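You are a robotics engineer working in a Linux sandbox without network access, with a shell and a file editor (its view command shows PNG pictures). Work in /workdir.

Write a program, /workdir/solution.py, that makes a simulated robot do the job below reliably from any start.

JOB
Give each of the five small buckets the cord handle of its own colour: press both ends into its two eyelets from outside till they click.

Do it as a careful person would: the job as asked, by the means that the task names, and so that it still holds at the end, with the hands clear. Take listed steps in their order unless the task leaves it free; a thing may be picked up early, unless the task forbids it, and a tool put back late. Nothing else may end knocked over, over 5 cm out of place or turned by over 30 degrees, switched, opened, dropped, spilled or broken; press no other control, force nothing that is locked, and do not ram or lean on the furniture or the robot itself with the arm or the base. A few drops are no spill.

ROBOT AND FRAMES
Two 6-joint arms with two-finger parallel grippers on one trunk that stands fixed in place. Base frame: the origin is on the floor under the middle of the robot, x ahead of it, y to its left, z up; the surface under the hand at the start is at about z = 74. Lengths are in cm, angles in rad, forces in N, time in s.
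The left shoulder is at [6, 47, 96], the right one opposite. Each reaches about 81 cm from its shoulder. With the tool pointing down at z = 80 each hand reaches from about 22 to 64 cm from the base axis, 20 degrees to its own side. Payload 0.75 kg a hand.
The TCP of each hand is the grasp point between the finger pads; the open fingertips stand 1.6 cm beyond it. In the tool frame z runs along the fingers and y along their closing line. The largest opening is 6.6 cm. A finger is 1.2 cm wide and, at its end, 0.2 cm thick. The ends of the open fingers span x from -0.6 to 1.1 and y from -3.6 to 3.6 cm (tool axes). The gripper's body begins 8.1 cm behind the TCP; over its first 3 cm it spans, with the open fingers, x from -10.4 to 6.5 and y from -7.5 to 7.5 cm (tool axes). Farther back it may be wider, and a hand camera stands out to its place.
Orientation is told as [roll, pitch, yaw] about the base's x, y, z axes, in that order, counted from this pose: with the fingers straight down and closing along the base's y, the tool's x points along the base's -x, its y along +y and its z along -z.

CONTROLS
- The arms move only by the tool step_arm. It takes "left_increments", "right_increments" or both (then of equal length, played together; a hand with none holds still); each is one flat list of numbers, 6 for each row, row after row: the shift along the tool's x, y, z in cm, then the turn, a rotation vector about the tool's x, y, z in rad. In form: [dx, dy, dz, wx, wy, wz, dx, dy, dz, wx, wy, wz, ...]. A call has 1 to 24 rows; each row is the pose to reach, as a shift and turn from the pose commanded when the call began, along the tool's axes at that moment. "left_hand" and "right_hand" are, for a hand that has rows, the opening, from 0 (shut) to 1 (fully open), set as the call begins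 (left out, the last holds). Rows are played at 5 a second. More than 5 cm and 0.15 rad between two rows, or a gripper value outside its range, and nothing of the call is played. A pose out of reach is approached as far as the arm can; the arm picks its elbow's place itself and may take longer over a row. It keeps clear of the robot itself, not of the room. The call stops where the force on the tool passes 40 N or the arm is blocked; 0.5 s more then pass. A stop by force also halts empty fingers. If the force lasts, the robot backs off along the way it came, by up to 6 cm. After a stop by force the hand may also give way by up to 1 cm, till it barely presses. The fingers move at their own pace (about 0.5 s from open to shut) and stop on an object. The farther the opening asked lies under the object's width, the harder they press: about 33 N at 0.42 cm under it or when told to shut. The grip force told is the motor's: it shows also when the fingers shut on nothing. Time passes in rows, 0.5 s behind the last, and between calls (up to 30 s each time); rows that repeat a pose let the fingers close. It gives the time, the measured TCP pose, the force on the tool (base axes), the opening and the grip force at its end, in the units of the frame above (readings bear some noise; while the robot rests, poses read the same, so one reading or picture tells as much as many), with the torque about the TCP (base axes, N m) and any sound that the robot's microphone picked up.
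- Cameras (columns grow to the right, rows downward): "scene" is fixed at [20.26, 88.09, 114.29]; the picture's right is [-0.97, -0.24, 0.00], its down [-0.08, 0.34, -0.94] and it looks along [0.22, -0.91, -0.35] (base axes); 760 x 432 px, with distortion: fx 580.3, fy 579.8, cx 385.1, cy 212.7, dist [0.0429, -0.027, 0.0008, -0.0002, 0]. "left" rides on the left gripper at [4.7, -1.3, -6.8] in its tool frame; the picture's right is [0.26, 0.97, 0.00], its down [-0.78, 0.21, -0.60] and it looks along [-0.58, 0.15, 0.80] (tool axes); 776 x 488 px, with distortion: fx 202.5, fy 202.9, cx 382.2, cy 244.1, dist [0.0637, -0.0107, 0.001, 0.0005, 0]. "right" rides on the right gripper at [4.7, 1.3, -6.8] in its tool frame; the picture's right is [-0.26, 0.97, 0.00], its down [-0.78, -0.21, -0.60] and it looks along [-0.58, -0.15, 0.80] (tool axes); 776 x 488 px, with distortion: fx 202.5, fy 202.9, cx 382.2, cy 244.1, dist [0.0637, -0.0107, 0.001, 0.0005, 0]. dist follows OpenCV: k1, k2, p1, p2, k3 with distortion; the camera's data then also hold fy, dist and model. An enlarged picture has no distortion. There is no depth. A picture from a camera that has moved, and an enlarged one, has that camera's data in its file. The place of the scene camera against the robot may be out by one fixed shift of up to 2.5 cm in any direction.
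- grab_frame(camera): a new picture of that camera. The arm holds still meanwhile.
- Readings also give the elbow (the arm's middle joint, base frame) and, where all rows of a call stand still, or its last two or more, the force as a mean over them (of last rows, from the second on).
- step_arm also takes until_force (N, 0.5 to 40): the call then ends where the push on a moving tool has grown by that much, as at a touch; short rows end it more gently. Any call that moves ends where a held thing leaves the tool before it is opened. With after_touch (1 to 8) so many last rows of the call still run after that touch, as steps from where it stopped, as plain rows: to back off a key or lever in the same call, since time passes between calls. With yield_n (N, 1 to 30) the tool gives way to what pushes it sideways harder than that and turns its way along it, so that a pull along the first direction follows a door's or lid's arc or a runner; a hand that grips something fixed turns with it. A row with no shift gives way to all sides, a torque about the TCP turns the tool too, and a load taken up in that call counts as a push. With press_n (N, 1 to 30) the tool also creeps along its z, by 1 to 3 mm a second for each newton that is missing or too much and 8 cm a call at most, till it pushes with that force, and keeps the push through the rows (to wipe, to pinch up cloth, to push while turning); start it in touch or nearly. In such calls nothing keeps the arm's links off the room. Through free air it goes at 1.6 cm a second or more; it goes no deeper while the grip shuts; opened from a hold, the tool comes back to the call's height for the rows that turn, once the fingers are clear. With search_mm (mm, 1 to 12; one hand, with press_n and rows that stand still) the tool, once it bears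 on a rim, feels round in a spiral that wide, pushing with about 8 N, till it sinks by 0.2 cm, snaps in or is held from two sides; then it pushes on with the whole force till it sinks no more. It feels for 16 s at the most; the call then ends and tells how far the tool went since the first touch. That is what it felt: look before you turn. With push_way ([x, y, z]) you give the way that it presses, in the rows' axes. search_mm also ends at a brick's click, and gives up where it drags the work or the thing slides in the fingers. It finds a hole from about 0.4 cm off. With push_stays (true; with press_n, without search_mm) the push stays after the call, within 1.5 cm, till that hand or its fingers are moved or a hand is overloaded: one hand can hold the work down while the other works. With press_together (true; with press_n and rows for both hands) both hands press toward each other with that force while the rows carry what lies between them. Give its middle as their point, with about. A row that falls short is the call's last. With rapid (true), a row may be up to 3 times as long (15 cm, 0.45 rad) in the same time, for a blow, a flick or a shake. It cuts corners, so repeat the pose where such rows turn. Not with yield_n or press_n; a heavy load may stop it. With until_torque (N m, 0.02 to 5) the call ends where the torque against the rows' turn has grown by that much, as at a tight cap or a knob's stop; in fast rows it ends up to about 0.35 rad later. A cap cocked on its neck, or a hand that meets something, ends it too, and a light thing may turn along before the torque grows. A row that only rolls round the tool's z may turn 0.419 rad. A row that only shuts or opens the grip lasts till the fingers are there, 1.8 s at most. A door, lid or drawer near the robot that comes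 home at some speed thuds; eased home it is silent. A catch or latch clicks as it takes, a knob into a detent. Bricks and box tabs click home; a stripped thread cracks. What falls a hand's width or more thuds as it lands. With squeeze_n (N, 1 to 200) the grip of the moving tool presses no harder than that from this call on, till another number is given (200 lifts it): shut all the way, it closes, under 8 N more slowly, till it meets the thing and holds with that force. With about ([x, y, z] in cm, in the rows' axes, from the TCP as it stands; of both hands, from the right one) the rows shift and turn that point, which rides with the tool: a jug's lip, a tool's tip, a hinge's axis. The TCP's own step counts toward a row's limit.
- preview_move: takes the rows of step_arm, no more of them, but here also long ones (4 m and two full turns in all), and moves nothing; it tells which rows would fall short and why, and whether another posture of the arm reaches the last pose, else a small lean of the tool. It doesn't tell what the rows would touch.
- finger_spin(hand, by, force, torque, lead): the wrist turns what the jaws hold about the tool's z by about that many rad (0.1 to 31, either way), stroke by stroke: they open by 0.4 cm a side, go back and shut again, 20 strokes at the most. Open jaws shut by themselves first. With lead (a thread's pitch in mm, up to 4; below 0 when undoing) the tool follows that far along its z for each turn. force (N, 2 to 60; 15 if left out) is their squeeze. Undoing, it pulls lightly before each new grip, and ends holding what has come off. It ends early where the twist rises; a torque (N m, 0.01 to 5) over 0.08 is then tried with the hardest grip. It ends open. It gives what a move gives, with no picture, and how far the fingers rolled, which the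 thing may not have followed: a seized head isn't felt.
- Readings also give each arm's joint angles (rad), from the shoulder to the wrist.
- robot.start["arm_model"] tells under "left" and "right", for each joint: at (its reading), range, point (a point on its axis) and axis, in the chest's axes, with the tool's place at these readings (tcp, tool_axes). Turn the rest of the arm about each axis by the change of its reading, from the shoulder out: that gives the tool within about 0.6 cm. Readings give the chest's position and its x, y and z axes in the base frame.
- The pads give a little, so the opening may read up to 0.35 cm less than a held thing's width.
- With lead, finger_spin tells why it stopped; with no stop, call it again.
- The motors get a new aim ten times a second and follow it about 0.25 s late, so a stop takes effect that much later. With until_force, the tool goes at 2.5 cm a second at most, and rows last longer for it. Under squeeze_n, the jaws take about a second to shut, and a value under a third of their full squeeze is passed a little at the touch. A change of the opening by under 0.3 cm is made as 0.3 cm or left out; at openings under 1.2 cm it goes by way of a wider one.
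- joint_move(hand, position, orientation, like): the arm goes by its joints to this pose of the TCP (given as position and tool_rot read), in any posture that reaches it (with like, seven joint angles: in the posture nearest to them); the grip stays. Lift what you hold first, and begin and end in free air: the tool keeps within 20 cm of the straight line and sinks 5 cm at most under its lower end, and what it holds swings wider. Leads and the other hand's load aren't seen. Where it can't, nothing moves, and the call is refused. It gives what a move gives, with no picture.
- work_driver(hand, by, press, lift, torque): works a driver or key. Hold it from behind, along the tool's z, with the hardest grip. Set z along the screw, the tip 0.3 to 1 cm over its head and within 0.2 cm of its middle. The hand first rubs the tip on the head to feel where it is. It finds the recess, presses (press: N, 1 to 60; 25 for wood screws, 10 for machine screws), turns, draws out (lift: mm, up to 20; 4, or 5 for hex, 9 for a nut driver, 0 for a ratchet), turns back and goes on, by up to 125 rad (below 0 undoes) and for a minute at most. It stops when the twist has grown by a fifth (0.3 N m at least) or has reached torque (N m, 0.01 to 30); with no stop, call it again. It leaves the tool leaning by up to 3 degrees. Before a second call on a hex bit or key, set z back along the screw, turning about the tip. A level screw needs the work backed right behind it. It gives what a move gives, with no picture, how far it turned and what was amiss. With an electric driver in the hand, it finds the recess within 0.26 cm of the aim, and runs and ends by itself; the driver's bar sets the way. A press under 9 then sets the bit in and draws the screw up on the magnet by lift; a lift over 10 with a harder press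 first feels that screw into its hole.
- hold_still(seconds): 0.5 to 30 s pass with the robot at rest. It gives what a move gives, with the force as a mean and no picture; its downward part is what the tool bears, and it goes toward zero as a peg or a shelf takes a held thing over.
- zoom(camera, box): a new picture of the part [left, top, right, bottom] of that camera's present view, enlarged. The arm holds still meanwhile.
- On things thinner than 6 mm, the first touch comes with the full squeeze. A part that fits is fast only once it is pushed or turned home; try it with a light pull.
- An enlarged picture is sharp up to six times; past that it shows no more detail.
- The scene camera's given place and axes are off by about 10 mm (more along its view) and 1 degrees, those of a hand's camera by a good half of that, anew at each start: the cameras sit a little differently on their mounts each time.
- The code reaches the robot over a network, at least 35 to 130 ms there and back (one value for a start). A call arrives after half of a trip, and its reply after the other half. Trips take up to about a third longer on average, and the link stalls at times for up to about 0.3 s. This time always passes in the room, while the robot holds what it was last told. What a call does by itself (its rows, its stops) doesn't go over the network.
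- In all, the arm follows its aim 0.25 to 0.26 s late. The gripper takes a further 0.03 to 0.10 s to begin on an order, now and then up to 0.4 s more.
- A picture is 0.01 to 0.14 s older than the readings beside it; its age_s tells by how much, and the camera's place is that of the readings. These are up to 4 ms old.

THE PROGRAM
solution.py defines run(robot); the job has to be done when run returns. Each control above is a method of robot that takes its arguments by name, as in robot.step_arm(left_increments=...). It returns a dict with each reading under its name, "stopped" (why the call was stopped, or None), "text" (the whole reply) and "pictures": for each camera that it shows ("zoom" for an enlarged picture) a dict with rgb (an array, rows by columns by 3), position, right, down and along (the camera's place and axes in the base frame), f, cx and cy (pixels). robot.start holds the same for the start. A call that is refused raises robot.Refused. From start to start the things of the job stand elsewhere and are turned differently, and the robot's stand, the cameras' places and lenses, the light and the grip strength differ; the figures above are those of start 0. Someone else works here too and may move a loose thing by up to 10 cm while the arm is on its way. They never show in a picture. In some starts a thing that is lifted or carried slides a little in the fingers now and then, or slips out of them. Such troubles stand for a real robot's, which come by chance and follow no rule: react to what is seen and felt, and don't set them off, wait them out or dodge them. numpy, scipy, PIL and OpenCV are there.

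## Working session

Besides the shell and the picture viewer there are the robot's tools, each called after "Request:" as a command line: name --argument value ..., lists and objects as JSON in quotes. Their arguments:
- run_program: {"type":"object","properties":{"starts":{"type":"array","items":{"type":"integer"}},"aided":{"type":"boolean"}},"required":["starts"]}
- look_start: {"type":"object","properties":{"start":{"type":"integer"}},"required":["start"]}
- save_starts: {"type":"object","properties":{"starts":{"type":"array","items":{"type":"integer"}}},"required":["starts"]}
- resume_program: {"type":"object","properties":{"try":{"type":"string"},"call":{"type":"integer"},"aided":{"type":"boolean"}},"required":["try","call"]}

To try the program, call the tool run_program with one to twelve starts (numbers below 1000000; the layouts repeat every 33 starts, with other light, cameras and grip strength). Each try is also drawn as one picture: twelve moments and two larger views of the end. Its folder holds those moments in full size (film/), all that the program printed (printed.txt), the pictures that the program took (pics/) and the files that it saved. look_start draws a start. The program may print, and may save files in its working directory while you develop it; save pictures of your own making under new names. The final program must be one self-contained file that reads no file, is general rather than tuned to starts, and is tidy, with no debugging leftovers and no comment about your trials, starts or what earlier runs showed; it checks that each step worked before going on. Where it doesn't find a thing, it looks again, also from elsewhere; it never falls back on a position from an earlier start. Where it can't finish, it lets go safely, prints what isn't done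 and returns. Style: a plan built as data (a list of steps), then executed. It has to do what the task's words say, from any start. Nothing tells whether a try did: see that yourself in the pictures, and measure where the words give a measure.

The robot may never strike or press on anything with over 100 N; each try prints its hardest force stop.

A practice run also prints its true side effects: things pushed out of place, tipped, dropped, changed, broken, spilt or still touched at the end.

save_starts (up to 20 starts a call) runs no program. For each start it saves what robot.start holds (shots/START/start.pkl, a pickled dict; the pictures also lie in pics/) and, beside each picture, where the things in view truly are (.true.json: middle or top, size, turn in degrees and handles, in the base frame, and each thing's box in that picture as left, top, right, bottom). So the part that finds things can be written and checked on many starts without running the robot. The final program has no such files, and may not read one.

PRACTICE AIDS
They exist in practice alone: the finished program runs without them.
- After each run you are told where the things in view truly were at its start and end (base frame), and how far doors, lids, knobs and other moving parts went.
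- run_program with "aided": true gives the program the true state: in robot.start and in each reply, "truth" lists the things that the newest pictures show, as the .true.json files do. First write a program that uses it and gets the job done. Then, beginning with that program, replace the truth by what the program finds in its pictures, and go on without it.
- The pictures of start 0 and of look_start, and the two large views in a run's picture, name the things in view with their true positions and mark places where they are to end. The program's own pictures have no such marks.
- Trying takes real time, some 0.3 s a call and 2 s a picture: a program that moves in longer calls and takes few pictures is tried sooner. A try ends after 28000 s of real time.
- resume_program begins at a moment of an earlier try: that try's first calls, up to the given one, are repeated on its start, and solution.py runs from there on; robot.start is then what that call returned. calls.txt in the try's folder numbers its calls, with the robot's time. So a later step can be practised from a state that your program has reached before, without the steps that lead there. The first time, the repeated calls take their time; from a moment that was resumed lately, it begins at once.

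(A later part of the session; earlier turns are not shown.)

```bash
cd /workdir; ls; wc -l src/*.py dev/*.py; cat src/a_head.py src/b_arm.py
```

```text
dev
pics
runs
shots
solution.py
src
start0
    44 src/a_head.py
   282 src/b_arm.py
    79 src/c_view.py
   358 src/d_see.py
   171 src/e_survey.py
   163 src/f_plan.py
   561 src/g_job.py
     1 dev/_res.py
    32 dev/base.py
     5 dev/crop.py
    24 dev/e1.py
     5 dev/e10.py
    13 dev/e11.py
    14 dev/e12.py
    53 dev/e13.py
    30 dev/e2.py
    15 dev/e3.py
    20 dev/e4.py
    20 dev/e5.py
     2 dev/e6.py
    15 dev/e7.py
    33 dev/e8.py
     7 dev/e9.py
     5 dev/ed.py
    12 dev/ent.py
    20 dev/ent2.py
    50 dev/entset.py
    45 dev/harness.py
     9 dev/jl.py
    89 dev/lib.py
    10 dev/mont.py
    10 dev/pic.py
    23 dev/plugset.py
     5 dev/res.py
     7 dev/show.py
    16 dev/t1.py
    22 dev/t10.py
    18 dev/t11.py
    11 dev/t12.py
     8 dev/t13.py
    28 dev/t14.py
    11 dev/t15.py
    10 dev/t16.py
    25 dev/t17.py
    10 dev/t18.py
    17 dev/t19.py
     4 dev/t2.py
    18 dev/t20.py
     8 dev/t21.py
    11 dev/t22.py
    23 dev/t23.py
     9 dev/t24.py
     8 dev/t25.py
    43 dev/t3.py
    16 dev/t4.py
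    37 dev/t5.py
    21 dev/t6.py
    54 dev/t7.py
     5 dev/t8.py
    53 dev/t9.py
    10 dev/tile.py
  2728 total
from functools import cached_property
from itertools import product

import cv2
import numpy as np
from scipy import ndimage
from scipy.cluster.hierarchy import fcluster, linkage
from scipy.optimize import least_squares, linear_sum_assignment
from scipy.spatial.distance import cdist
from scipy.spatial.transform import Rotation

UP = np.array([0.0, 0.0, 1.0])
FINGERS_DOWN = np.diag([-1.0, 1.0, -1.0])


def unit(v):
    v = np.asarray(v, float)
    return v / np.maximum(np.linalg.norm(v, axis=-1, keepdims=True), 1e-9)


def turn(rotvec):
    return cv2.Rodrigues(np.asarray(rotvec, float))[0]


def turn_of(matrix):
    return Rotation.from_matrix(matrix).as_rotvec()


def wrap(angle):
    return (angle + np.pi) % (2 * np.pi) - np.pi


def heading(angle):
    return np.array([np.cos(angle), np.sin(angle), 0.0])


def bearing(v):
    return float(np.arctan2(v[1], v[0]))


def facing(yaw, pitch=0.0, roll=0.0):
    """Tool axes with the camera looking along yaw; pitch swings the fingertips that way."""
    return turn([0, 0, yaw]) @ turn([roll, 0, 0]) @ turn([0, -pitch, 0]) @ FINGERS_DOWN



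CLEAR_Z, HANGING_Z = 93.0, 121.0
PARKED = (30, 42, 102), 0.0, 0.0, 0.0
WAITING = (35, 38, 125), np.pi / 2, -0.2, -0.8


class Trouble(Exception):
    """A step did not work out."""


class Arm:
    """One arm with its hand camera. Poses are true ones: the readings, corrected by `bias`."""

    JOINTS = [0, 1, 3, 4, 5, 6]
    WITHOUT_SHOULDER, WITHOUT_WRIST = [1, 0, 1, 1, 1, 1], [1, 1, 1, 0, 0, 0]
    WIDE = 6.6
    GIVE = np.array([6.6, 3.0, 2.8, 12.8, 6.1, 15.0]) / 1e5
    SAG = np.array([0.0, 3.6, 1.1, 10.0, 6.5, 0.0]) / 1e4

    def __init__(self, rig, side):
        self.rig, self.side = rig, side
        self.sign = 1 if side == "left" else -1
        model = rig.reading["arm_model"][side]
        at, points = np.array(model["at"])[self.JOINTS], np.array(model["point"])[self.JOINTS]
        links = np.diff(np.vstack([points[[1, 2, 4]], model["tcp"]]), axis=0)
        self.limits = np.array(model["range"])[self.JOINTS]
        self.shoulder = points[1] + rig.reading["chest position"]
        self.lengths = np.linalg.norm(links, axis=1)
        self.crook = np.arctan2(links[0] @ heading(-self.sign * at[0]), links[0, 2]) - at[1]
        self.limits[[2, 4], 0] = self.crook + 0.2, 0.15
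        self.bias = np.zeros(6)
        self.lag, self.trim = np.zeros((2, 6)), np.zeros(6)
        self.aim = self.chain(self.joints + self.lead(self.joints, 0) * [0, 0.8, 0, 0, 0, 0])[:2]
        picture, (place, rot) = rig.reading["pictures"][side], self.told
        self.mount = (rot.T @ (picture["position"] - place),
                      turn(turn_of(rot.T @ np.array([picture[name] for name in ("right", "down", "along")]).T)))
        self.lens = View(picture, *self.mount)
        self.wood, self.plug, self.load, self.other = None, None, None, None

    def read(self, name):
        return np.array(self.rig.reading[f"{self.side}_{name}"], float)

    @property
    def width(self):
        return float(self.read("grip_width"))

    @property
    def told(self):
        return self.read("position"), Rotation.from_euler("xyz", self.read("tool_rot")).as_matrix() @ FINGERS_DOWN

    @property
    def joints(self):
        coarse = self.read("joint angles")[self.JOINTS]
        fine = self.inverse(*self.told)
        return coarse if fine is None else fine

    @property
    def pose(self):
        return self.pose_at(self.joints)

    def pose_at(self, joints):
        return self.chain(joints + self.bias)[:2]

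    def chain(self, joints):
        """Place and axes of the tool, and a point on each joint's axis with that axis."""
        spin = -self.sign * UP
        waist = turn(spin * joints[0])
        forearm = waist @ turn([0, joints[1] + joints[2], 0]) @ turn(spin * joints[3])
        rot = forearm @ turn([0, joints[4], 0]) @ turn(spin * joints[5])
        elbow = self.shoulder + waist @ turn([0, joints[1] + self.crook, 0])[:, 2] * self.lengths[0]
        wrist = elbow + forearm[:, 2] * self.lengths[1]
        return (wrist + rot[:, 2] * self.lengths[2], rot, np.array([self.shoulder, self.shoulder, elbow, wrist, wrist, wrist]),
                np.array([spin, waist[:, 1], waist[:, 1], forearm @ spin, forearm[:, 1], rot @ spin]))

    def inverse(self, place, rot):
        upper, lower, hand = self.lengths
        wrist = place - hand * rot[:, 2] - self.shoulder
        span = np.linalg.norm(wrist)
        if not 12 < span < upper + lower:
            return None
        slope = np.arccos(wrist[2] / span)
        first = slope - np.arccos((upper ** 2 + span ** 2 - lower ** 2) / (2 * upper * span)) - self.crook
        second = slope + np.arccos((lower ** 2 + span ** 2 - upper ** 2) / (2 * lower * span))
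        rest = turn([0, -second, 0]) @ turn([0, 0, -bearing(wrist)]) @ rot
        return np.array([-self.sign * bearing(wrist), first, second - first, -self.sign * bearing(rest[:, 2]),
                         np.arccos(np.clip(rest[2, 2], -1, 1)), -self.sign * np.arctan2(rest[2, 1], -rest[2, 0])])

    def posture(self, place, rot):
        """The joint readings that bring the tool to a pose, or None where it is out of reach."""
        joints = self.inverse(np.asarray(place, float), rot)
        return joints - self.bias if joints is not None and self.allows(joints - self.bias) else None

    def allows(self, joints):
        return joints is not None and ((joints > self.limits[:, 0] + 0.04) & (joints < self.limits[:, 1] - 0.04)).all()

    def strain(self, place, rot):
        """How ill a pose suits fine work: the arm stretched out, the wrist straight or a joint near its end."""
        joints = self.posture(place, rot)
        if joints is None:
            return np.inf
        return float(np.sum(np.maximum([(1.25 - joints[2]) / 0.22, (0.65 - joints[4]) / 0.13, (abs(joints[5]) - 2.5) / 0.15], 0) ** 2))

    def jacobian(self, joints, point):
        place, rot, points, axes = self.chain(joints + self.bias)
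        return np.vstack([np.cross(axes, place + rot @ point - points).T, axes.T])

    def shifted(self, joints, point, shift, using):
        """Joint readings that shift a point of the tool by means of some joints, turning it as little as these can."""
        for _ in range(12):
            jac = self.jacobian(joints, point) * using
            joints = joints + np.linalg.solve(jac.T @ jac + 0.1 * np.eye(6), jac[:3].T @ shift / 12)
        return joints

    def lead(self, joints, sense):
        """How far the order must lie ahead of each joint, for its load and its friction; sense is the way it turns, -1 to 1."""
        levers = self.jacobian(joints, [0, 0, -12])[2]
        friction = np.array([3, 2 - 0.4 * levers[1], 8, 2, 4.5, 3]) / 1000
        return self.SAG * levers + self.lag[0] + (friction + self.lag[1]) * sense

    def route(self, order, count):
        """Poses on the way to some joint angles: a straight line where the arm can follow one, the tool turning as the joints would."""
        start = self.inverse(*self.aim)
        start = self.joints if start is None else start
        parts = np.arange(1, count + 1) / count
        arc = [self.chain(start + part * (order - start))[:2] for part in parts]
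        for part in (0.2, 0.4, 0.6, 0.8):
            between = start + part * (order - start)
            joints = self.inverse(self.aim[0] + part * (arc[-1][0] - self.aim[0]), self.chain(between)[1])
            if not self.allows(joints) or np.abs(joints - between).max() > 0.8:
                return arc
        return [(self.aim[0] + part * (arc[-1][0] - self.aim[0]), rot) for part, (_, rot) in zip(parts, arc)]

    def rows_needed(self, order, pace):
        poses = [self.aim] + self.route(order, 12)
        steps = [max(np.linalg.norm(b[0] - a[0]) / pace, np.linalg.norm(turn_of(a[1].T @ b[1])) / 0.13) for a, b in zip(poses, poses[1:])]
        return max(1, int(np.ceil(12 * max(steps))))

    def go(self, place, rot, opening=None, **options):
        self.rig.go({self: (place, rot)}, opening, **options)

    def raised(self, level):
        """Joint readings with the hand straight above its place, keeping its turn where the arm can."""
        place, rot = self.pose
        goal = self.posture([*place[:2], level], rot)
        if goal is None or goal[2] < 0.6:
            return self.shifted(self.joints, np.zeros(3), (level - place[2]) * UP, self.WITHOUT_WRIST)
        return goal

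    def rise(self, level, **options):
        if self.pose[0][2] < level - 1:
            self.rig.drive({self: self.raised(level)}, **options)

    def travel(self, place, rot, opening=None):
        """Goes to a pose by a way that passes over the buckets."""
        self.rise(CLEAR_Z)
        if place[2] < CLEAR_Z - 1:
            self.go([*place[:2], CLEAR_Z], rot, opening)
        self.go(place, rot, opening)

    def park(self):
        place, rot = self.mirrored(WAITING if self.plug else PARKED)
        if np.linalg.norm(self.pose[0] - place) > 3:
            self.rise(HANGING_Z if self.plug else CLEAR_Z, pace=2.5)
            self.go(place, rot, None if self.plug else self.WIDE, pace=3.0 if self.plug else 4.0)

    def mirrored(self, pose):
        """This arm's version of a pose that is given as the left hand's place, yaw, pitch and roll."""
        place, yaw, pitch, roll = pose
        return np.array(place, float) * [1, self.sign, 1], facing(yaw * self.sign, pitch, roll * self.sign)

    def grip(self, opening):
        self.rig.play({self: [self.aim] * 4}, opening)

    def at(self, point):
        place, rot = self.pose
        return place + rot @ point

    def view(self, picture, joints=None):
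        return self.view_from(picture, *(self.pose if joints is None else self.pose_at(joints)))

    def view_from(self, picture, place, rot):
        view = View(picture, place + rot @ self.mount[0], rot @ self.mount[1], self.wood)
        for side in (-1, 1):
            view.hide(place + (FINGER_HULL + [0, self.width / 2, 0]) * [1, side, 1] @ rot.T)
        return view

    def picture(self):
        return self.rig.robot.grab_frame(camera=self.side)["pictures"][self.side]

    def enlarged(self, point, span):
        """An enlarged picture that is about `span` cm high at a point."""
        place, rot = self.pose
        self.lens.place, self.lens.axes = place + rot @ self.mount[0], rot @ self.mount[1]
        depth, size = max((point - self.lens.place) @ self.lens.axes[:, 2], 3.0), self.lens.size
        half = np.clip(span * self.lens.focal[0] / depth / size[1], 1 / 5.5, 0.9) * size / 2
        middle = np.clip(self.lens.pixels(point), half, size - half)
        box = [int(round(v)) for v in np.r_[middle - half, middle + half]]
        return self.rig.robot.zoom(camera=self.side, box=box)["pictures"]["zoom"]

    def peer(self, point, span):
        return self.view(self.enlarged(point, span))


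class Rig:
    """Both arms. Its moves take a dict from arm to goal, and play the arms together."""

    def __init__(self, robot):
        self.robot, self.reading, self.heard = robot, robot.start, ""
        self.arms = self.left, self.right = Arm(self, "left"), Arm(self, "right")
        self.left.other, self.right.other = self.right, self.left

    def free_arms(self):
        return [arm for arm in self.arms if not arm.plug]

    def holders(self):
        return [arm for arm in self.arms if arm.plug]

    def loose_holders(self):
        return [arm for arm in self.holders() if not arm.plug.seated]

    def take(self, reply):
        self.reading = reply
        self.heard += " " + str(reply.get("heard") or "")
        if reply.get("heard"): note("HEARD", reply["heard"])

    def wait(self, seconds):
        self.take(self.robot.hold_still(seconds=seconds))

    def play(self, routes, opening=None):
        for first in range(0, max(len(poses) for poses in routes.values()), 24):
            orders = {}
            for arm, poses in routes.items():
                place, rot = arm.aim
                rows = [np.r_[rot.T @ (p - place), turn_of(rot.T @ r)] for p, r in poses[first:first + 24]]
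                orders[f"{arm.side}_increments"] = np.ravel(rows).tolist()
                if opening is not None:
                    orders[f"{arm.side}_hand"] = opening / arm.WIDE
            self.take(self.robot.step_arm(**orders))
            for arm, poses in routes.items():
                arm.aim = poses[first:first + 24][-1]
            if self.reading["stopped"]:
                for arm in self.arms:
                    arm.aim = arm.told
                raise Trouble(f"a move was stopped: {self.reading['stopped']}")
            if "out of reach" in self.reading["text"]: note("REACH", [l for l in self.reading["text"].split("\n") if "out of reach" in l])

    def drive(self, goals, opening=None, pace=4.0, least=3):
        """Goes to the given joint readings, leading each joint by the lag that it has shown."""
        senses = {arm: np.tanh((goal - arm.joints) / 0.003) for arm, goal in goals.items()}
        orders = {arm: goal + arm.lead(goal, senses[arm]) for arm, goal in goals.items()}
        count = max(least, *(arm.rows_needed(order, pace) for arm, order in orders.items()))
        self.play({arm: arm.route(order, count) for arm, order in orders.items()}, opening)
        for arm, goal in goals.items():
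            arm.trim = np.zeros(6)
            if np.linalg.norm(arm.read("contact_force")) < 8:
                arm.lag += 0.06 * np.clip(goal - arm.joints, -0.008, 0.008) * [np.abs(senses[arm]), senses[arm]]
            note("  to", arm.side, arm.pose_at(goal)[0].round(1), "err", (arm.pose[0] - arm.pose_at(goal)[0]).round(2), "F", arm.read("contact_force"), "w", arm.width)

    def go(self, poses, opening=None, **options):
        goals = {arm: arm.posture(*pose) for arm, pose in poses.items()}
        for arm, goal in goals.items():
            if goal is None:
                raise Trouble(f"the {arm.side} hand cannot reach {np.round(poses[arm][0], 1)}")
        self.drive(goals, opening, **options)

    def ease(self, orders, rows=3):
        """A small move. The wrists roll slightly to and fro meanwhile, which makes the joints follow closely."""
        routes = {}
        for arm, order in orders.items():
            start = arm.inverse(*arm.aim)
            poses = [arm.chain(start + min(1, row / rows) * (order - start))[:2] for row in range(1, rows + 3)]
            routes[arm] = [(place, rot @ turn([0, 0, 0.03 * (-1) ** row])) for row, (place, rot) in enumerate(poses[:-1])] + poses[-1:]
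        self.play(routes)

    def nudge(self, targets, rows=3):
        """Brings a point of each tool to a near place, sparing the shoulder, whose friction is the largest."""
        goals = {arm: arm.shifted(arm.joints, point, place - arm.at(point), arm.WITHOUT_SHOULDER) for arm, (point, place) in targets.items()}
        self.ease({arm: goal + arm.trim + arm.lead(goal, 0.45 * np.tanh((goal - arm.joints) / 0.003)) for arm, goal in goals.items()}, rows)
        for arm, goal in goals.items():
            arm.trim += 0.7 * np.clip(goal - arm.joints, -0.012, 0.012)
            note("  to", arm.side, "nudge err", (arm.at(targets[arm][0]) - targets[arm][1]).round(2), "F", arm.read("contact_force"), "trim", (1000 * arm.trim).round())
```

```bash
cd /workdir; cat src/c_view.py src/d_see.py
```

```text
class View:
    """A picture and the camera that took it."""

    def __init__(self, picture, place, axes, wood=None):
        self.rgb = np.asarray(picture["rgb"], np.float32)
        self.place, self.axes, self.wood = place, axes, wood
        self.focal = np.array([picture["f"], picture.get("fy", picture["f"])], float)
        self.middle = np.array([picture["cx"], picture["cy"]], float) - 0.5
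        self.dist = np.array(picture.get("dist", np.zeros(5)), float)
        self.size = np.array(self.rgb.shape[1::-1])
        self.hidden = np.zeros(self.rgb.shape[:2], np.float32)

    @cached_property
    def smooth(self):
        return blur(self.rgb, 0.7)

    @cached_property
    def white(self):
        return np.sqrt(np.minimum.reduce(cv2.split(self.smooth)))

    def match(self, colour):
        return likeness(self.smooth, self.wood, colour)

    def pixels(self, points):
        local = (np.asarray(points, float) - self.place) @ self.axes
        flat = local[..., :2] / np.maximum(local[..., 2:], 1e-3)
        if self.dist.any():
            k1, k2, p1, p2, _ = self.dist
            x, y = flat[..., 0], flat[..., 1]
            r2 = np.minimum(x * x + y * y, 5.0)
            gain = 1 + k1 * r2 + k2 * r2 * r2 + 2 * (p1 * np.clip(y, -3, 3) + p2 * np.clip(x, -3, 3))
            flat = np.stack([x * gain + p2 * r2, y * gain + p1 * r2], -1)
        return flat * self.focal + self.middle

    def hide(self, corners):
        """Marks the pixels behind a convex body."""
        parts = np.linspace(0, 1, 9)[:, None, None, None]
        points = (corners * parts + corners[:, None] * (1 - parts)).reshape(-1, 3)
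        points = points[unit(points - self.place) @ self.axes[:, 2] > 0.15]
        if len(points):
            cv2.fillConvexPoly(self.hidden, cv2.convexHull(self.pixels(points).round().astype(np.int32)), 1)

    def shows(self, pixels, border=2):
        return ((pixels > border) & (pixels < self.size - 1 - border)).all(-1)

    def clear(self, pixels):
        return self.shows(pixels) & (sample(self.hidden, pixels) < 0.01)


def sample(image, pixels):
    """Interpolated values of an image at an array of pixel places."""
    flat = np.clip(pixels, -1e4, 1e4).reshape(-1, 2).astype(np.float32)
    padded = np.resize(flat, (-(-len(flat) // 1024), 1024, 2))
    values = cv2.remap(image, padded, None, cv2.INTER_LINEAR, borderMode=cv2.BORDER_REPLICATE)
    return values.reshape((-1,) + image.shape[2:])[:len(flat)].reshape(pixels.shape[:-1] + image.shape[2:])


def blur(image, sigma):
    return cv2.GaussianBlur(image.astype(np.float32), (0, 0), sigma)


def across(tangents):
    return unit(np.stack([tangents[..., 1], -tangents[..., 0]], -1))


def nearest_edges(image, pixels, normals, reach):
    """Where the image falls off most steeply along each outward normal, and how steeply."""
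    steps = np.arange(-reach - 1.0, reach + 1.01, 0.5)
    values = sample(image, pixels[:, None] + normals[:, None] * steps[:, None])
    fall = values[:, :-4] - values[:, 4:]
    if fall.ndim == 3:
        fall = np.linalg.norm(fall, axis=2)
    steps = steps[2:-2]
    best = (fall * (1 - 0.4 * (steps / reach) ** 2)).argmax(1)
    strength = fall[np.arange(len(best)), best]
    peak = np.maximum(fall - 0.6 * strength[:, None], 1e-9) * (np.abs(steps - steps[best, None]) < 2.1)
    return pixels + normals * ((peak @ steps) / peak.sum(1))[:, None], strength


TABLE_Z = 74.0
RIM_HEIGHT, RIM_RADIUS, RIM_ROLL = 10.55, 6.06, 0.17
RIM_Z, FOOT_RADIUS = TABLE_Z + RIM_HEIGHT, 4.5
EYE_OUT, EYE_DROP, EYE_RADIUS, HOLE_RADIUS = 5.98, 1.32, 0.735, 0.28
PLUG_RADIUS, PIN_LENGTH = 0.63, 0.7
PLUG_BODY = [(0.0, 0.577), (-0.06, 0.627), (-1.4, 0.627), (-2.0, 0.34)]
PLUG_BARB = [(0.7, 0.098), (0.43, 0.225)]
PLUG_CORD = [(-2.0, 0.2), (-2.9, 0.2)]
TINTS = {"green": (-0.7, 0.35), "yellow": (0.0, 0.8), "orange": (0.5, 0.4), "purple": (0.17, -0.95), "black": (-0.15, -0.33)}
GREY = np.array(TINTS["black"])
FINGER_EDGE = np.array([[1.03, 1.32, -1.0], [0.505, 0.16, 1.6], [0.505, -0.005, 1.6], [-0.5, -0.005, 1.6], [-1.41, 0.247, -1.0]])
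FINGER_HULL = np.array([[0.56, -0.04, 1.66], [-0.56, -0.04, 1.66], [0.56, 0.25, 1.66], [1.7, 2.6, -3.0], [1.9, 4.0, -3.2], [2.1, 5.2, -4.4],
                        [2.4, 7.5, -6.5], [2.4, 0.88, -7.5], [-3.3, 0.75, -6.3], [-3.3, 1.1, -10.0], [-3.3, 7.5, -10.0]])


def finger_outline(view, width):
    """Pixels and outward normals along the edges of both open fingers; the view is in tool axes."""
    points, tangents = [], []
    for side in (-1, 1):
        corners = (FINGER_EDGE + [0, width / 2, 0]) * [1, side, 1]
        for a, b, count in zip(corners, corners[1:], (12, 1, 5, 12)):
            points.append(a + np.outer((np.arange(count) + 0.5) / count, b - a))
            tangents.append(np.tile(side * unit(a - b), (count, 1)))
    points, tangents = np.vstack(points), np.vstack(tangents)
    pixels = view.pixels(points)
    return points, pixels, across(view.pixels(points + 0.01 * tangents) - pixels)


def fit_mount(pictures, place, axes, width):
    """The camera's true seat on the hand, from the fingers in some pictures of one field of view."""
    view = View(pictures[0], place, axes)
    images = [blur(picture["rgb"], 0.6) for picture in pictures]
    dark = -np.sqrt(np.mean([2 * image.max(2) - image.min(2) for image in images], 0) + 10)
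    scale = view.focal[0] / 200
    points, _, normals = finger_outline(view, width)
    shifts = np.mgrid[-1.8:1.8:0.12, -1.8:1.8:0.12, -1.8:1.8:0.12].reshape(3, -1).T
    pixels, soft = view.pixels(points - shifts[:, None]), blur(dark, scale)
    score = np.minimum(sample(soft, pixels - 2 * scale * normals) - sample(soft, pixels + 2 * scale * normals), 3)
    guess = np.r_[shifts[score.mean(1).argmax()], 0, 0, 0]

    def outline(x):
        view.place, view.axes = place + x[:3], turn(x[3:]) @ axes
        return finger_outline(view, width)[1:]

    for reach in (5 * scale, 3 * scale, 2):
        pixels, normals = outline(guess)
        edges = nearest_edges(dark, pixels, normals, reach)[0] + 0.4 * normals
        fit = least_squares(lambda x: np.r_[3 * ((outline(x)[0] - edges) * normals).sum(1), x[:3], 200 * x[3:]], guess, loss="soft_l1")
        guess = fit.x
    return place + guess[:3], turn(guess[3:]) @ axes


def tint(rgb):
    """Colour without brightness: log ratios of red to green and of green to blue."""
    logs = np.log(np.asarray(rgb, np.float32) + 12)
    return logs[..., :2] - logs[..., 1:]


def plan_grid(low, high, step, level):
    x, y = np.meshgrid(np.arange(low[0], high[0], step), np.arange(low[1], high[1], step), indexing="ij")
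    return np.stack([x, y, np.full_like(x, level)], -1)


def circle(centre, radius, count=48):
    angles = np.arange(count) * 2 * np.pi / count
    outward = np.stack([np.cos(angles), np.sin(angles), 0 * angles], -1)
    return centre + radius * outward, outward


def find_rims(view, low=(20, -65), high=(75, 65)):
    """Middles of the white bucket mouths in a view from above, best first."""
    step = 0.2
    grid = plan_grid(np.array(low) - 7, np.array(high) + 7, step, TABLE_Z + RIM_HEIGHT)
    pixels = view.pixels(grid)
    seen = view.clear(pixels) & (unit(view.place - grid)[..., 2] > 0.3)
    white = blur(sample(view.white, pixels), 1.0)
    grey = np.linalg.norm(tint(sample(view.rgb, pixels)) - view.wood - GREY, axis=-1) < 0.19
    slope = np.stack(np.gradient(white), -1) * ndimage.binary_erosion(seen, iterations=2)[..., None]
    slope *= ndimage.binary_dilation(grey, iterations=3)[..., None]
    steep = np.linalg.norm(slope, axis=-1)
    radii = RIM_RADIUS * np.array([0.88, 0.94, 1.0, 1.06, 1.12])
    votes = np.zeros((len(radii),) + white.shape, np.float32)
    for outward in circle(0, 1, 36)[1][:, :2]:
        fall = -slope @ outward
        edge = cv2.dilate((np.clip(fall / 0.25, 0, 1) * (fall > 0.9 * steep)).astype(np.float32), np.ones((3, 3)))
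        for layer, radius in zip(votes, radii):
            layer += np.roll(edge, tuple(np.round(-outward * radius / step).astype(int)), (0, 1)) / 36
    inside = cv2.blur((grey & seen).astype(np.float32), (35, 35))
    best = blur(votes.max(0), 0.7) * (inside > 0.55)
    found = []
    while best.max() > 0.5:
        cell = np.unravel_index(best.argmax(), best.shape)
        found.append((grid[cell], radii[votes[:, cell[0], cell[1]].argmax()]))
        best[np.linalg.norm(grid - grid[cell], axis=-1) < 9] = 0
    return found


def rim_outline(view, centre, rot, count=48):
    """Pixels and outward normals along the outside of a bucket's rolled rim."""
    ring, outward = circle(0, RIM_RADIUS - RIM_ROLL, count)
    points, tangents = centre + ring @ rot.T, np.cross(UP, outward) @ rot.T
    sideways = unit(np.cross(tangents, view.place - points))
    pixels = view.pixels(points + RIM_ROLL * sideways)
    return pixels, across(pixels - view.pixels(points + RIM_ROLL * sideways + 0.01 * tangents))


def fit_rim(view, centre, radius=RIM_RADIUS):
    """Middle and upward axis of a bucket's rim, and the share of its outline that was found."""
    start = view.place + (centre - view.place) * RIM_RADIUS / radius
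    guess = np.zeros(5)
    scale = view.focal[0] / np.linalg.norm(start - view.place)

    def outline(x):
        return rim_outline(view, start + x[:3], turn([x[3], x[4], 0]))

    for reach in (0.7 * scale, 0.4 * scale, 0.25 * scale):
        pixels, normals = outline(guess)
        edges, strength = nearest_edges(view.white, pixels, normals, max(2, round(reach)))
        edges -= 0.3 * normals
        good = view.clear(edges + 2 * normals) & view.clear(edges - 2 * normals) & (strength > 0.6)
        fit = least_squares(lambda x: np.r_[2 * ((outline(x)[0] - edges) * normals).sum(1)[good], x[:3] * 0.5, x[3:] * 10],
                            guess, loss="cauchy" if reach < 0.5 * scale else "soft_l1")
        guess = fit.x
    return start + guess[:3], turn([guess[3], guess[4], 0])[:, 2], np.sum(np.abs(fit.fun[:-5]) < 2) / len(edges)


def likeness(rgb, wood, colour):
    """How much each pixel looks like a thing of this colour, from 0 to 1."""
    (u, v), (a, b) = np.moveaxis(tint(rgb) - np.float32(wood), -1, 0), TINTS[colour]
    along = (a * u + b * v) / (a * a + b * b)
    cosine = along * np.sqrt((a * a + b * b) / (u * u + v * v + 1e-9))
    score = np.clip((along - 0.25) / 0.4, 0, 1) * np.clip((cosine - 0.82) / 0.1, 0, 1)
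    if colour == "black":
        score *= np.clip((125 - rgb[..., 1]) / 30, 0, 1) * np.clip((1.9 - along) / 0.4, 0, 1)
    elif colour == "purple":
        score *= np.clip((along - 0.42) / 0.15, 0, 1)
    return score


def wall_colours(view, centre):
    """The share of a bucket's wall that is seen in each of the colours."""
    outward = np.tile(circle(0, 1)[1], (5, 1))
    drop = np.repeat(np.arange(2.0, 7.0), 48)[:, None]
    points = centre + outward * (RIM_RADIUS - 0.2 - 0.13 * drop) - drop * UP
    pixels = view.pixels(points)
    seen = view.clear(pixels) & ((unit(view.place - points) * (outward - 0.13 * UP)).sum(1) > 0.15)
    return np.array([np.mean(likeness(sample(view.smooth, pixels), view.wood, colour) * seen) for colour in TINTS])


def lathe(profile, count=32):
    """Points on a round solid about the x axis; the profile lists (x, radius)."""
    angles = np.arange(count) * 2 * np.pi / count
    return np.vstack([np.stack([np.full(count, x), r * np.cos(angles), r * np.sin(angles)], 1) for x, r in profile])


def silhouette(view, place, rot, solid, count):
    """Evenly spread points of a convex solid that lie on its outline, and their outward normals in the picture."""
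    pixels = view.pixels(place + solid @ rot.T)
    hull = cv2.convexHull(pixels.astype(np.float32), returnPoints=False)[:, 0]
    hull = np.r_[hull, hull[0]]
    length = np.r_[0, np.cumsum(np.linalg.norm(np.diff(pixels[hull], axis=0), axis=1) + 1e-6)]
    marks = (np.arange(count) + 0.5) / count * length[-1]
    k = np.searchsorted(length, marks) - 1
    part = ((marks - length[k]) / (length[k + 1] - length[k]))[:, None]
    return solid[hull[k]] * (1 - part) + solid[hull[k + 1]] * part, across(pixels[hull[k + 1]] - pixels[hull[k]])


def axes_along(direction, up=UP):
    x = unit(direction)
    y = unit(np.cross(up, x))
    return np.stack([x, y, np.cross(x, y)], 1)


def fit_solid(view, place, rot, edges_of, reaches, slack):
    """Moves a round solid till its outline lies on the picture's edges.

    edges_of(place, rot, reach) gives model points, normals, edge pixels and which of them count. slack is the
    expected error along the solid's x, y, z and about its y and z. Returns place, axes and the number of edges that fit.
    """
    guess, fitting = np.zeros(5), 0

    def pose(x):
        return place + rot @ x[:3], rot @ turn([0, x[3], x[4]])

    for reach in reaches:
        points, normals, edges, good = edges_of(*pose(guess), reach)

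        def misfit(x):
            p, r = pose(x)
            errors = ((view.pixels(p + points @ r.T) - edges) * normals).sum(1)[good] / max(0.8, reach / 5)
            return np.r_[np.sign(errors) * np.sqrt(np.log1p(errors ** 2)), x / slack]

        fit = least_squares(misfit, guess, x_scale=slack, max_nfev=25)
        guess, fitting = fit.x, int(np.sum(np.abs(fit.fun[:-5]) < 1.3))
    return *pose(guess), fitting


def plug_score(view, match, places, rot):
    """How well a plug fits at each of these places of its front face; match is the likeness picture."""
    middle = places.mean(0)
    rim, normals = silhouette(view, middle, rot, lathe(PLUG_BODY), 20)
    centre = np.array([-0.9, 0, 0])
    body = np.vstack([centre + (rim - centre) * 0.75, centre + (rim[::2] - centre) * 0.35])
    beside = np.linalg.norm(rim[:, 1:], axis=1) > 0.45
    around = (rim + unit(rim - centre) * 0.3)[beside]
    cord = np.array([[-2.3, 0, 0], [-2.6, 0, 0], [-2.9, 0, -0.1]])
    ahead = np.array([[1.4, 0, 0], [1.7, 0, 0], [2.0, 0, -0.1]])

    def mean(points, unseen):
        pixels = view.pixels(places[:, None] + points @ rot.T)
        return np.where(view.clear(pixels), sample(match, pixels), unseen).mean(1)

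    return mean(body, 0.4) - mean(around, 0.3) + 0.15 * (mean(cord, 0.5) - mean(ahead, 0.3) - 1)


def find_plugs(view, match, low, high, level=TABLE_Z + PLUG_RADIUS):
    """Cord ends of one colour as (score, front face, axes), best first."""
    step = 0.1
    grid = plan_grid(low, high, step, level)
    pixels = view.pixels(grid)
    seen = view.clear(pixels) & (unit(view.place - grid)[..., 2] > 0.4)
    mask = ndimage.binary_closing((sample(match, pixels) > 0.45) & seen, iterations=2)
    depth = cv2.distanceTransform(mask.astype(np.uint8), cv2.DIST_L2, 5) * step
    depth *= ndimage.maximum_filter(depth, 21) < 1.3
    depth = blur(depth, 2)
    offsets = np.mgrid[-0.6:0.61:0.15, -0.3:0.31:0.15, 0:1].reshape(3, -1).T + [0.8, 0, 0]
    found = []
    while depth.max() > 0.33 and len(found) < 12:
        spot = grid[np.unravel_index(depth.argmax(), depth.shape)]
        depth[np.abs(grid - spot).max(-1) < 1.3] = 0
        options = []
        for yaw in np.arange(24) * np.pi / 12:
            rot = turn([0, 0, yaw])
            scores = plug_score(view, match, spot + offsets @ rot.T, rot)
            options.append((float(scores.max()), spot + rot @ offsets[scores.argmax()], rot))
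        found.append(max(options, key=lambda option: option[0]))
    return sorted((f for f in found if f[0] > 0.45), key=lambda f: -f[0])


def eyelet_score(view, places, rots):
    """How much the picture looks like a white washer with a dark hole at each pose (x points out of the bucket)."""
    def ring(radius, count):
        pixels = view.pixels(places[:, None] + np.einsum("...ij,kj->...ki", rots, lathe([(0, radius)], count)))
        return sample(view.white, pixels), view.clear(pixels)

    hole, hole_seen = ring(0.12, 16)
    (inner, _), (outer, seen) = ring(0.42, 16), ring(0.57, 16)
    wall, wall_seen = ring(0.88, 16)
    face = np.minimum(inner, outer)
    over_hole = np.clip((face - hole) / (0.35 * face + 0.5), -1, 1) * (seen & hole_seen)
    over_wall = np.clip((face - wall) / (0.3 * face + 0.5), -1, 1) * (seen & wall_seen)
    return 0.55 * over_hole.mean(1) + 0.45 * over_wall.mean(1)


def find_eyelet(view, centre, axis):
    """The best place for an eyelet on the side of a bucket that faces the camera: score, place, axes."""
    outward = circle(0, 1, 360)[1]
    outward = unit(outward - np.outer(outward @ axis, axis))
    places = centre + EYE_OUT * outward - EYE_DROP * axis
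    shown = (unit(view.place - places) * outward).sum(1) > 0.2
    if not shown.any():
        return 0.0, None, None
    rots = np.stack([outward, np.cross(axis, outward), np.tile(axis, (360, 1))], 2)[shown]
    lifts = np.arange(-0.6, 0.61, 0.1)
    places, rots = (places[shown] + lifts[:, None, None] * axis).reshape(-1, 3), np.tile(rots, (len(lifts), 1, 1))
    scores = eyelet_score(view, places, rots)
    return float(scores.max()), places[scores.argmax()], rots[scores.argmax()]


def fit_eyelet(view, place, rot, search=2.0, slack=(0.6, 0.6, 0.6, 0.1, 0.2)):
    """The exact pose of an eyelet that lies within `search` cm of a place, and the number of edges that fit."""
    sight = axes_along(place - view.place, view.axes[:, 1])
    span = np.arange(-search, search + 0.01, 0.08)
    places = place + np.stack(np.meshgrid([-slack[0], 0.0, slack[0]], span, span), -1).reshape(-1, 3) @ sight.T
    place = places[eyelet_score(view, places, rot).argmax()]
    white = view.white ** 2
    scale = view.focal[0] / np.linalg.norm(place - view.place)

    def edges_of(p, r, reach):
        rim, rim_normals = silhouette(view, p, r, lathe([(0, EYE_RADIUS)], 64), 48)
        hole, hole_normals = silhouette(view, p, r, lathe([(0.07, HOLE_RADIUS)]), 20)
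        sharp = unit(rim @ r.T) @ unit(view.place - p) < 0.1
        points, normals = np.vstack([rim[sharp], hole]), np.vstack([rim_normals[sharp], -hole_normals])
        edges, strength = nearest_edges(white, view.pixels(p + points @ r.T), normals, reach)
        return points, normals, edges, (strength > 8) & view.clear(edges + 2 * normals) & view.clear(edges - 2 * normals)

    return fit_solid(view, place, rot, edges_of, (max(3, round(0.12 * scale)), max(3, round(0.06 * scale)), 3, 3), np.array(slack))


def hole_beside(view, place, rot):
    """How far an eyelet lies beside and above the place where a pin touches, by what shows of it round the plug."""
    sideways, upward = np.meshgrid(np.arange(-1.3, 1.31, 0.04), np.arange(-0.8, 0.81, 0.04))
    offsets = np.stack([0 * upward, sideways, upward], -1).reshape(-1, 1, 3)
    scores = 0
    for count, *rings in ((48, (0, 0.66), (-0.2, 0.85)), (24, (0.07, 0.36), (0.07, 0.2))):
        on, off = (view.pixels(place + (offsets + lathe([ring], count)) @ rot.T) for ring in rings)
        face = sample(view.white, on)
        scores += (np.clip((face - sample(view.white, off)) / (0.25 * face + 0.5), -1, 1) * view.clear(on) * view.clear(off)).sum(1)
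    note("washer", np.average(offsets[:, 0, 1:], 0, np.maximum(scores - scores.max() + 1.5, 0)), scores.max())
    return np.average(offsets[:, 0, 1:], 0, np.maximum(scores - scores.max() + 1.5, 0)) if scores.max() > 10 else np.ones(2)


def edge_field(view, sigma):
    """Direction and sureness of the colour edges, as the cosine and sine of twice their angle."""
    down, right = np.gradient(blur(np.sqrt(view.rgb + 8), sigma), axis=(0, 1))
    xx, yy, xy = (right * right).sum(2), (down * down).sum(2), (right * down).sum(2)
    return (np.dstack([yy - xx, -2 * xy]) / (xx + yy + 3 * np.median(xx + yy) + 0.03 / sigma ** 2)[..., None]).astype(np.float32)


def plug_outline(view, place, rot, held):
    """Short strokes along the edges that a plug shows, as their two ends in its own axes."""
    solids = (PLUG_BODY, 44), (PLUG_BARB, 14), (PLUG_BODY[-1:], 18) if held else (PLUG_CORD, 14)
    parts = [silhouette(view, place, rot, lathe(profile), count) for profile, count in solids]
    points, normals = (np.vstack(each) for each in zip(*parts))
    pixels = view.pixels(place + points @ rot.T)
    shown = (((pixels[:, None] - pixels[:44]) * normals[:44]).sum(2).max(1) > 2) | (np.arange(len(points)) < 44)
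    if held:
        shown = (shown | (points[:, 0] < -1.9)) & ((np.abs(points[:, 1]) < 0.5) | ((place + points @ rot.T)[:, 0] > 0.5))
    else:
        shown &= points[:, 0] > PLUG_CORD[1][0] + 0.01
    strokes = 0.02 * across(normals) @ view.axes[:, :2].T @ rot
    return np.stack([points, points + strokes])[:, shown]


def fit_plug(view, place, rot, slack, colour=None):
    """Pose and score of a plug, by an evolving crowd of guesses.

    slack is the expected error along the plug's x, y, z and about its y and z. Without a colour it is the plug
    between the fingers, and the view is in tool axes.
    """
    random, slack = np.random.default_rng(0), np.array(slack)
    scale = view.focal[0] / np.linalg.norm(place - view.place)
    match = colour and blur(view.match(colour) * (1 - view.hidden), 0.05 * scale)
    core = lathe([(-0.3, 0.35), (-0.8, 0.35), (-1.4, 0.35)], 4)

    def score(guesses, field, strokes):
        axes = (rot @ Rotation.from_rotvec(guesses[:, 2:] * [0, 1, 1]).as_matrix()).transpose(0, 2, 1)
        starts, ends, inside = (view.pixels(place + guesses[:, None, :3] @ rot.T + points @ axes) for points in (*strokes, core))
        (x, y), edges = np.moveaxis(unit(ends - starts), -1, 0), sample(field, starts)
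        fit = (edges[..., 0] * (x * x - y * y) + edges[..., 1] * 2 * x * y).mean(1)
        if colour:
            fit += 0.8 * np.minimum(sample(match, inside).mean(1) - 0.5, 0)
        return fit - 0.012 * ((guesses / slack) ** 2).sum(1)

    crowd = np.vstack([np.zeros(5), random.normal(size=(int(4000 + 6000 * slack[0] * slack[1]), 5)) * slack * 1.3])
    for sigma, count in ((4.0, 300), (2.2, 200), (1.3, 60)):
        field = edge_field(view, sigma) * (1 - view.hidden[..., None] * bool(colour))
        strokes = plug_outline(view, place + rot @ crowd[0, :3], rot @ turn([0, *crowd[0, 3:]]), held=not colour)
        scores = score(crowd, field, strokes)
        crowd, scores = crowd[np.argsort(-scores)[:count]], -np.sort(-scores)[:count]
        for _ in range(20):
            steps = (random.permutation(crowd) - random.permutation(crowd)) * random.random((count, 1)) ** 2
            trials = crowd + steps + random.normal(size=crowd.shape) * 0.002 * sigma
            results = score(trials, field, strokes)
            crowd, scores = np.where((results > scores)[:, None], trials, crowd), np.maximum(results, scores)
        crowd = crowd[np.argsort(-scores)]
    return place + rot @ crowd[0, :3], rot @ turn([0, *crowd[0, 3:]]), float(scores.max())
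```

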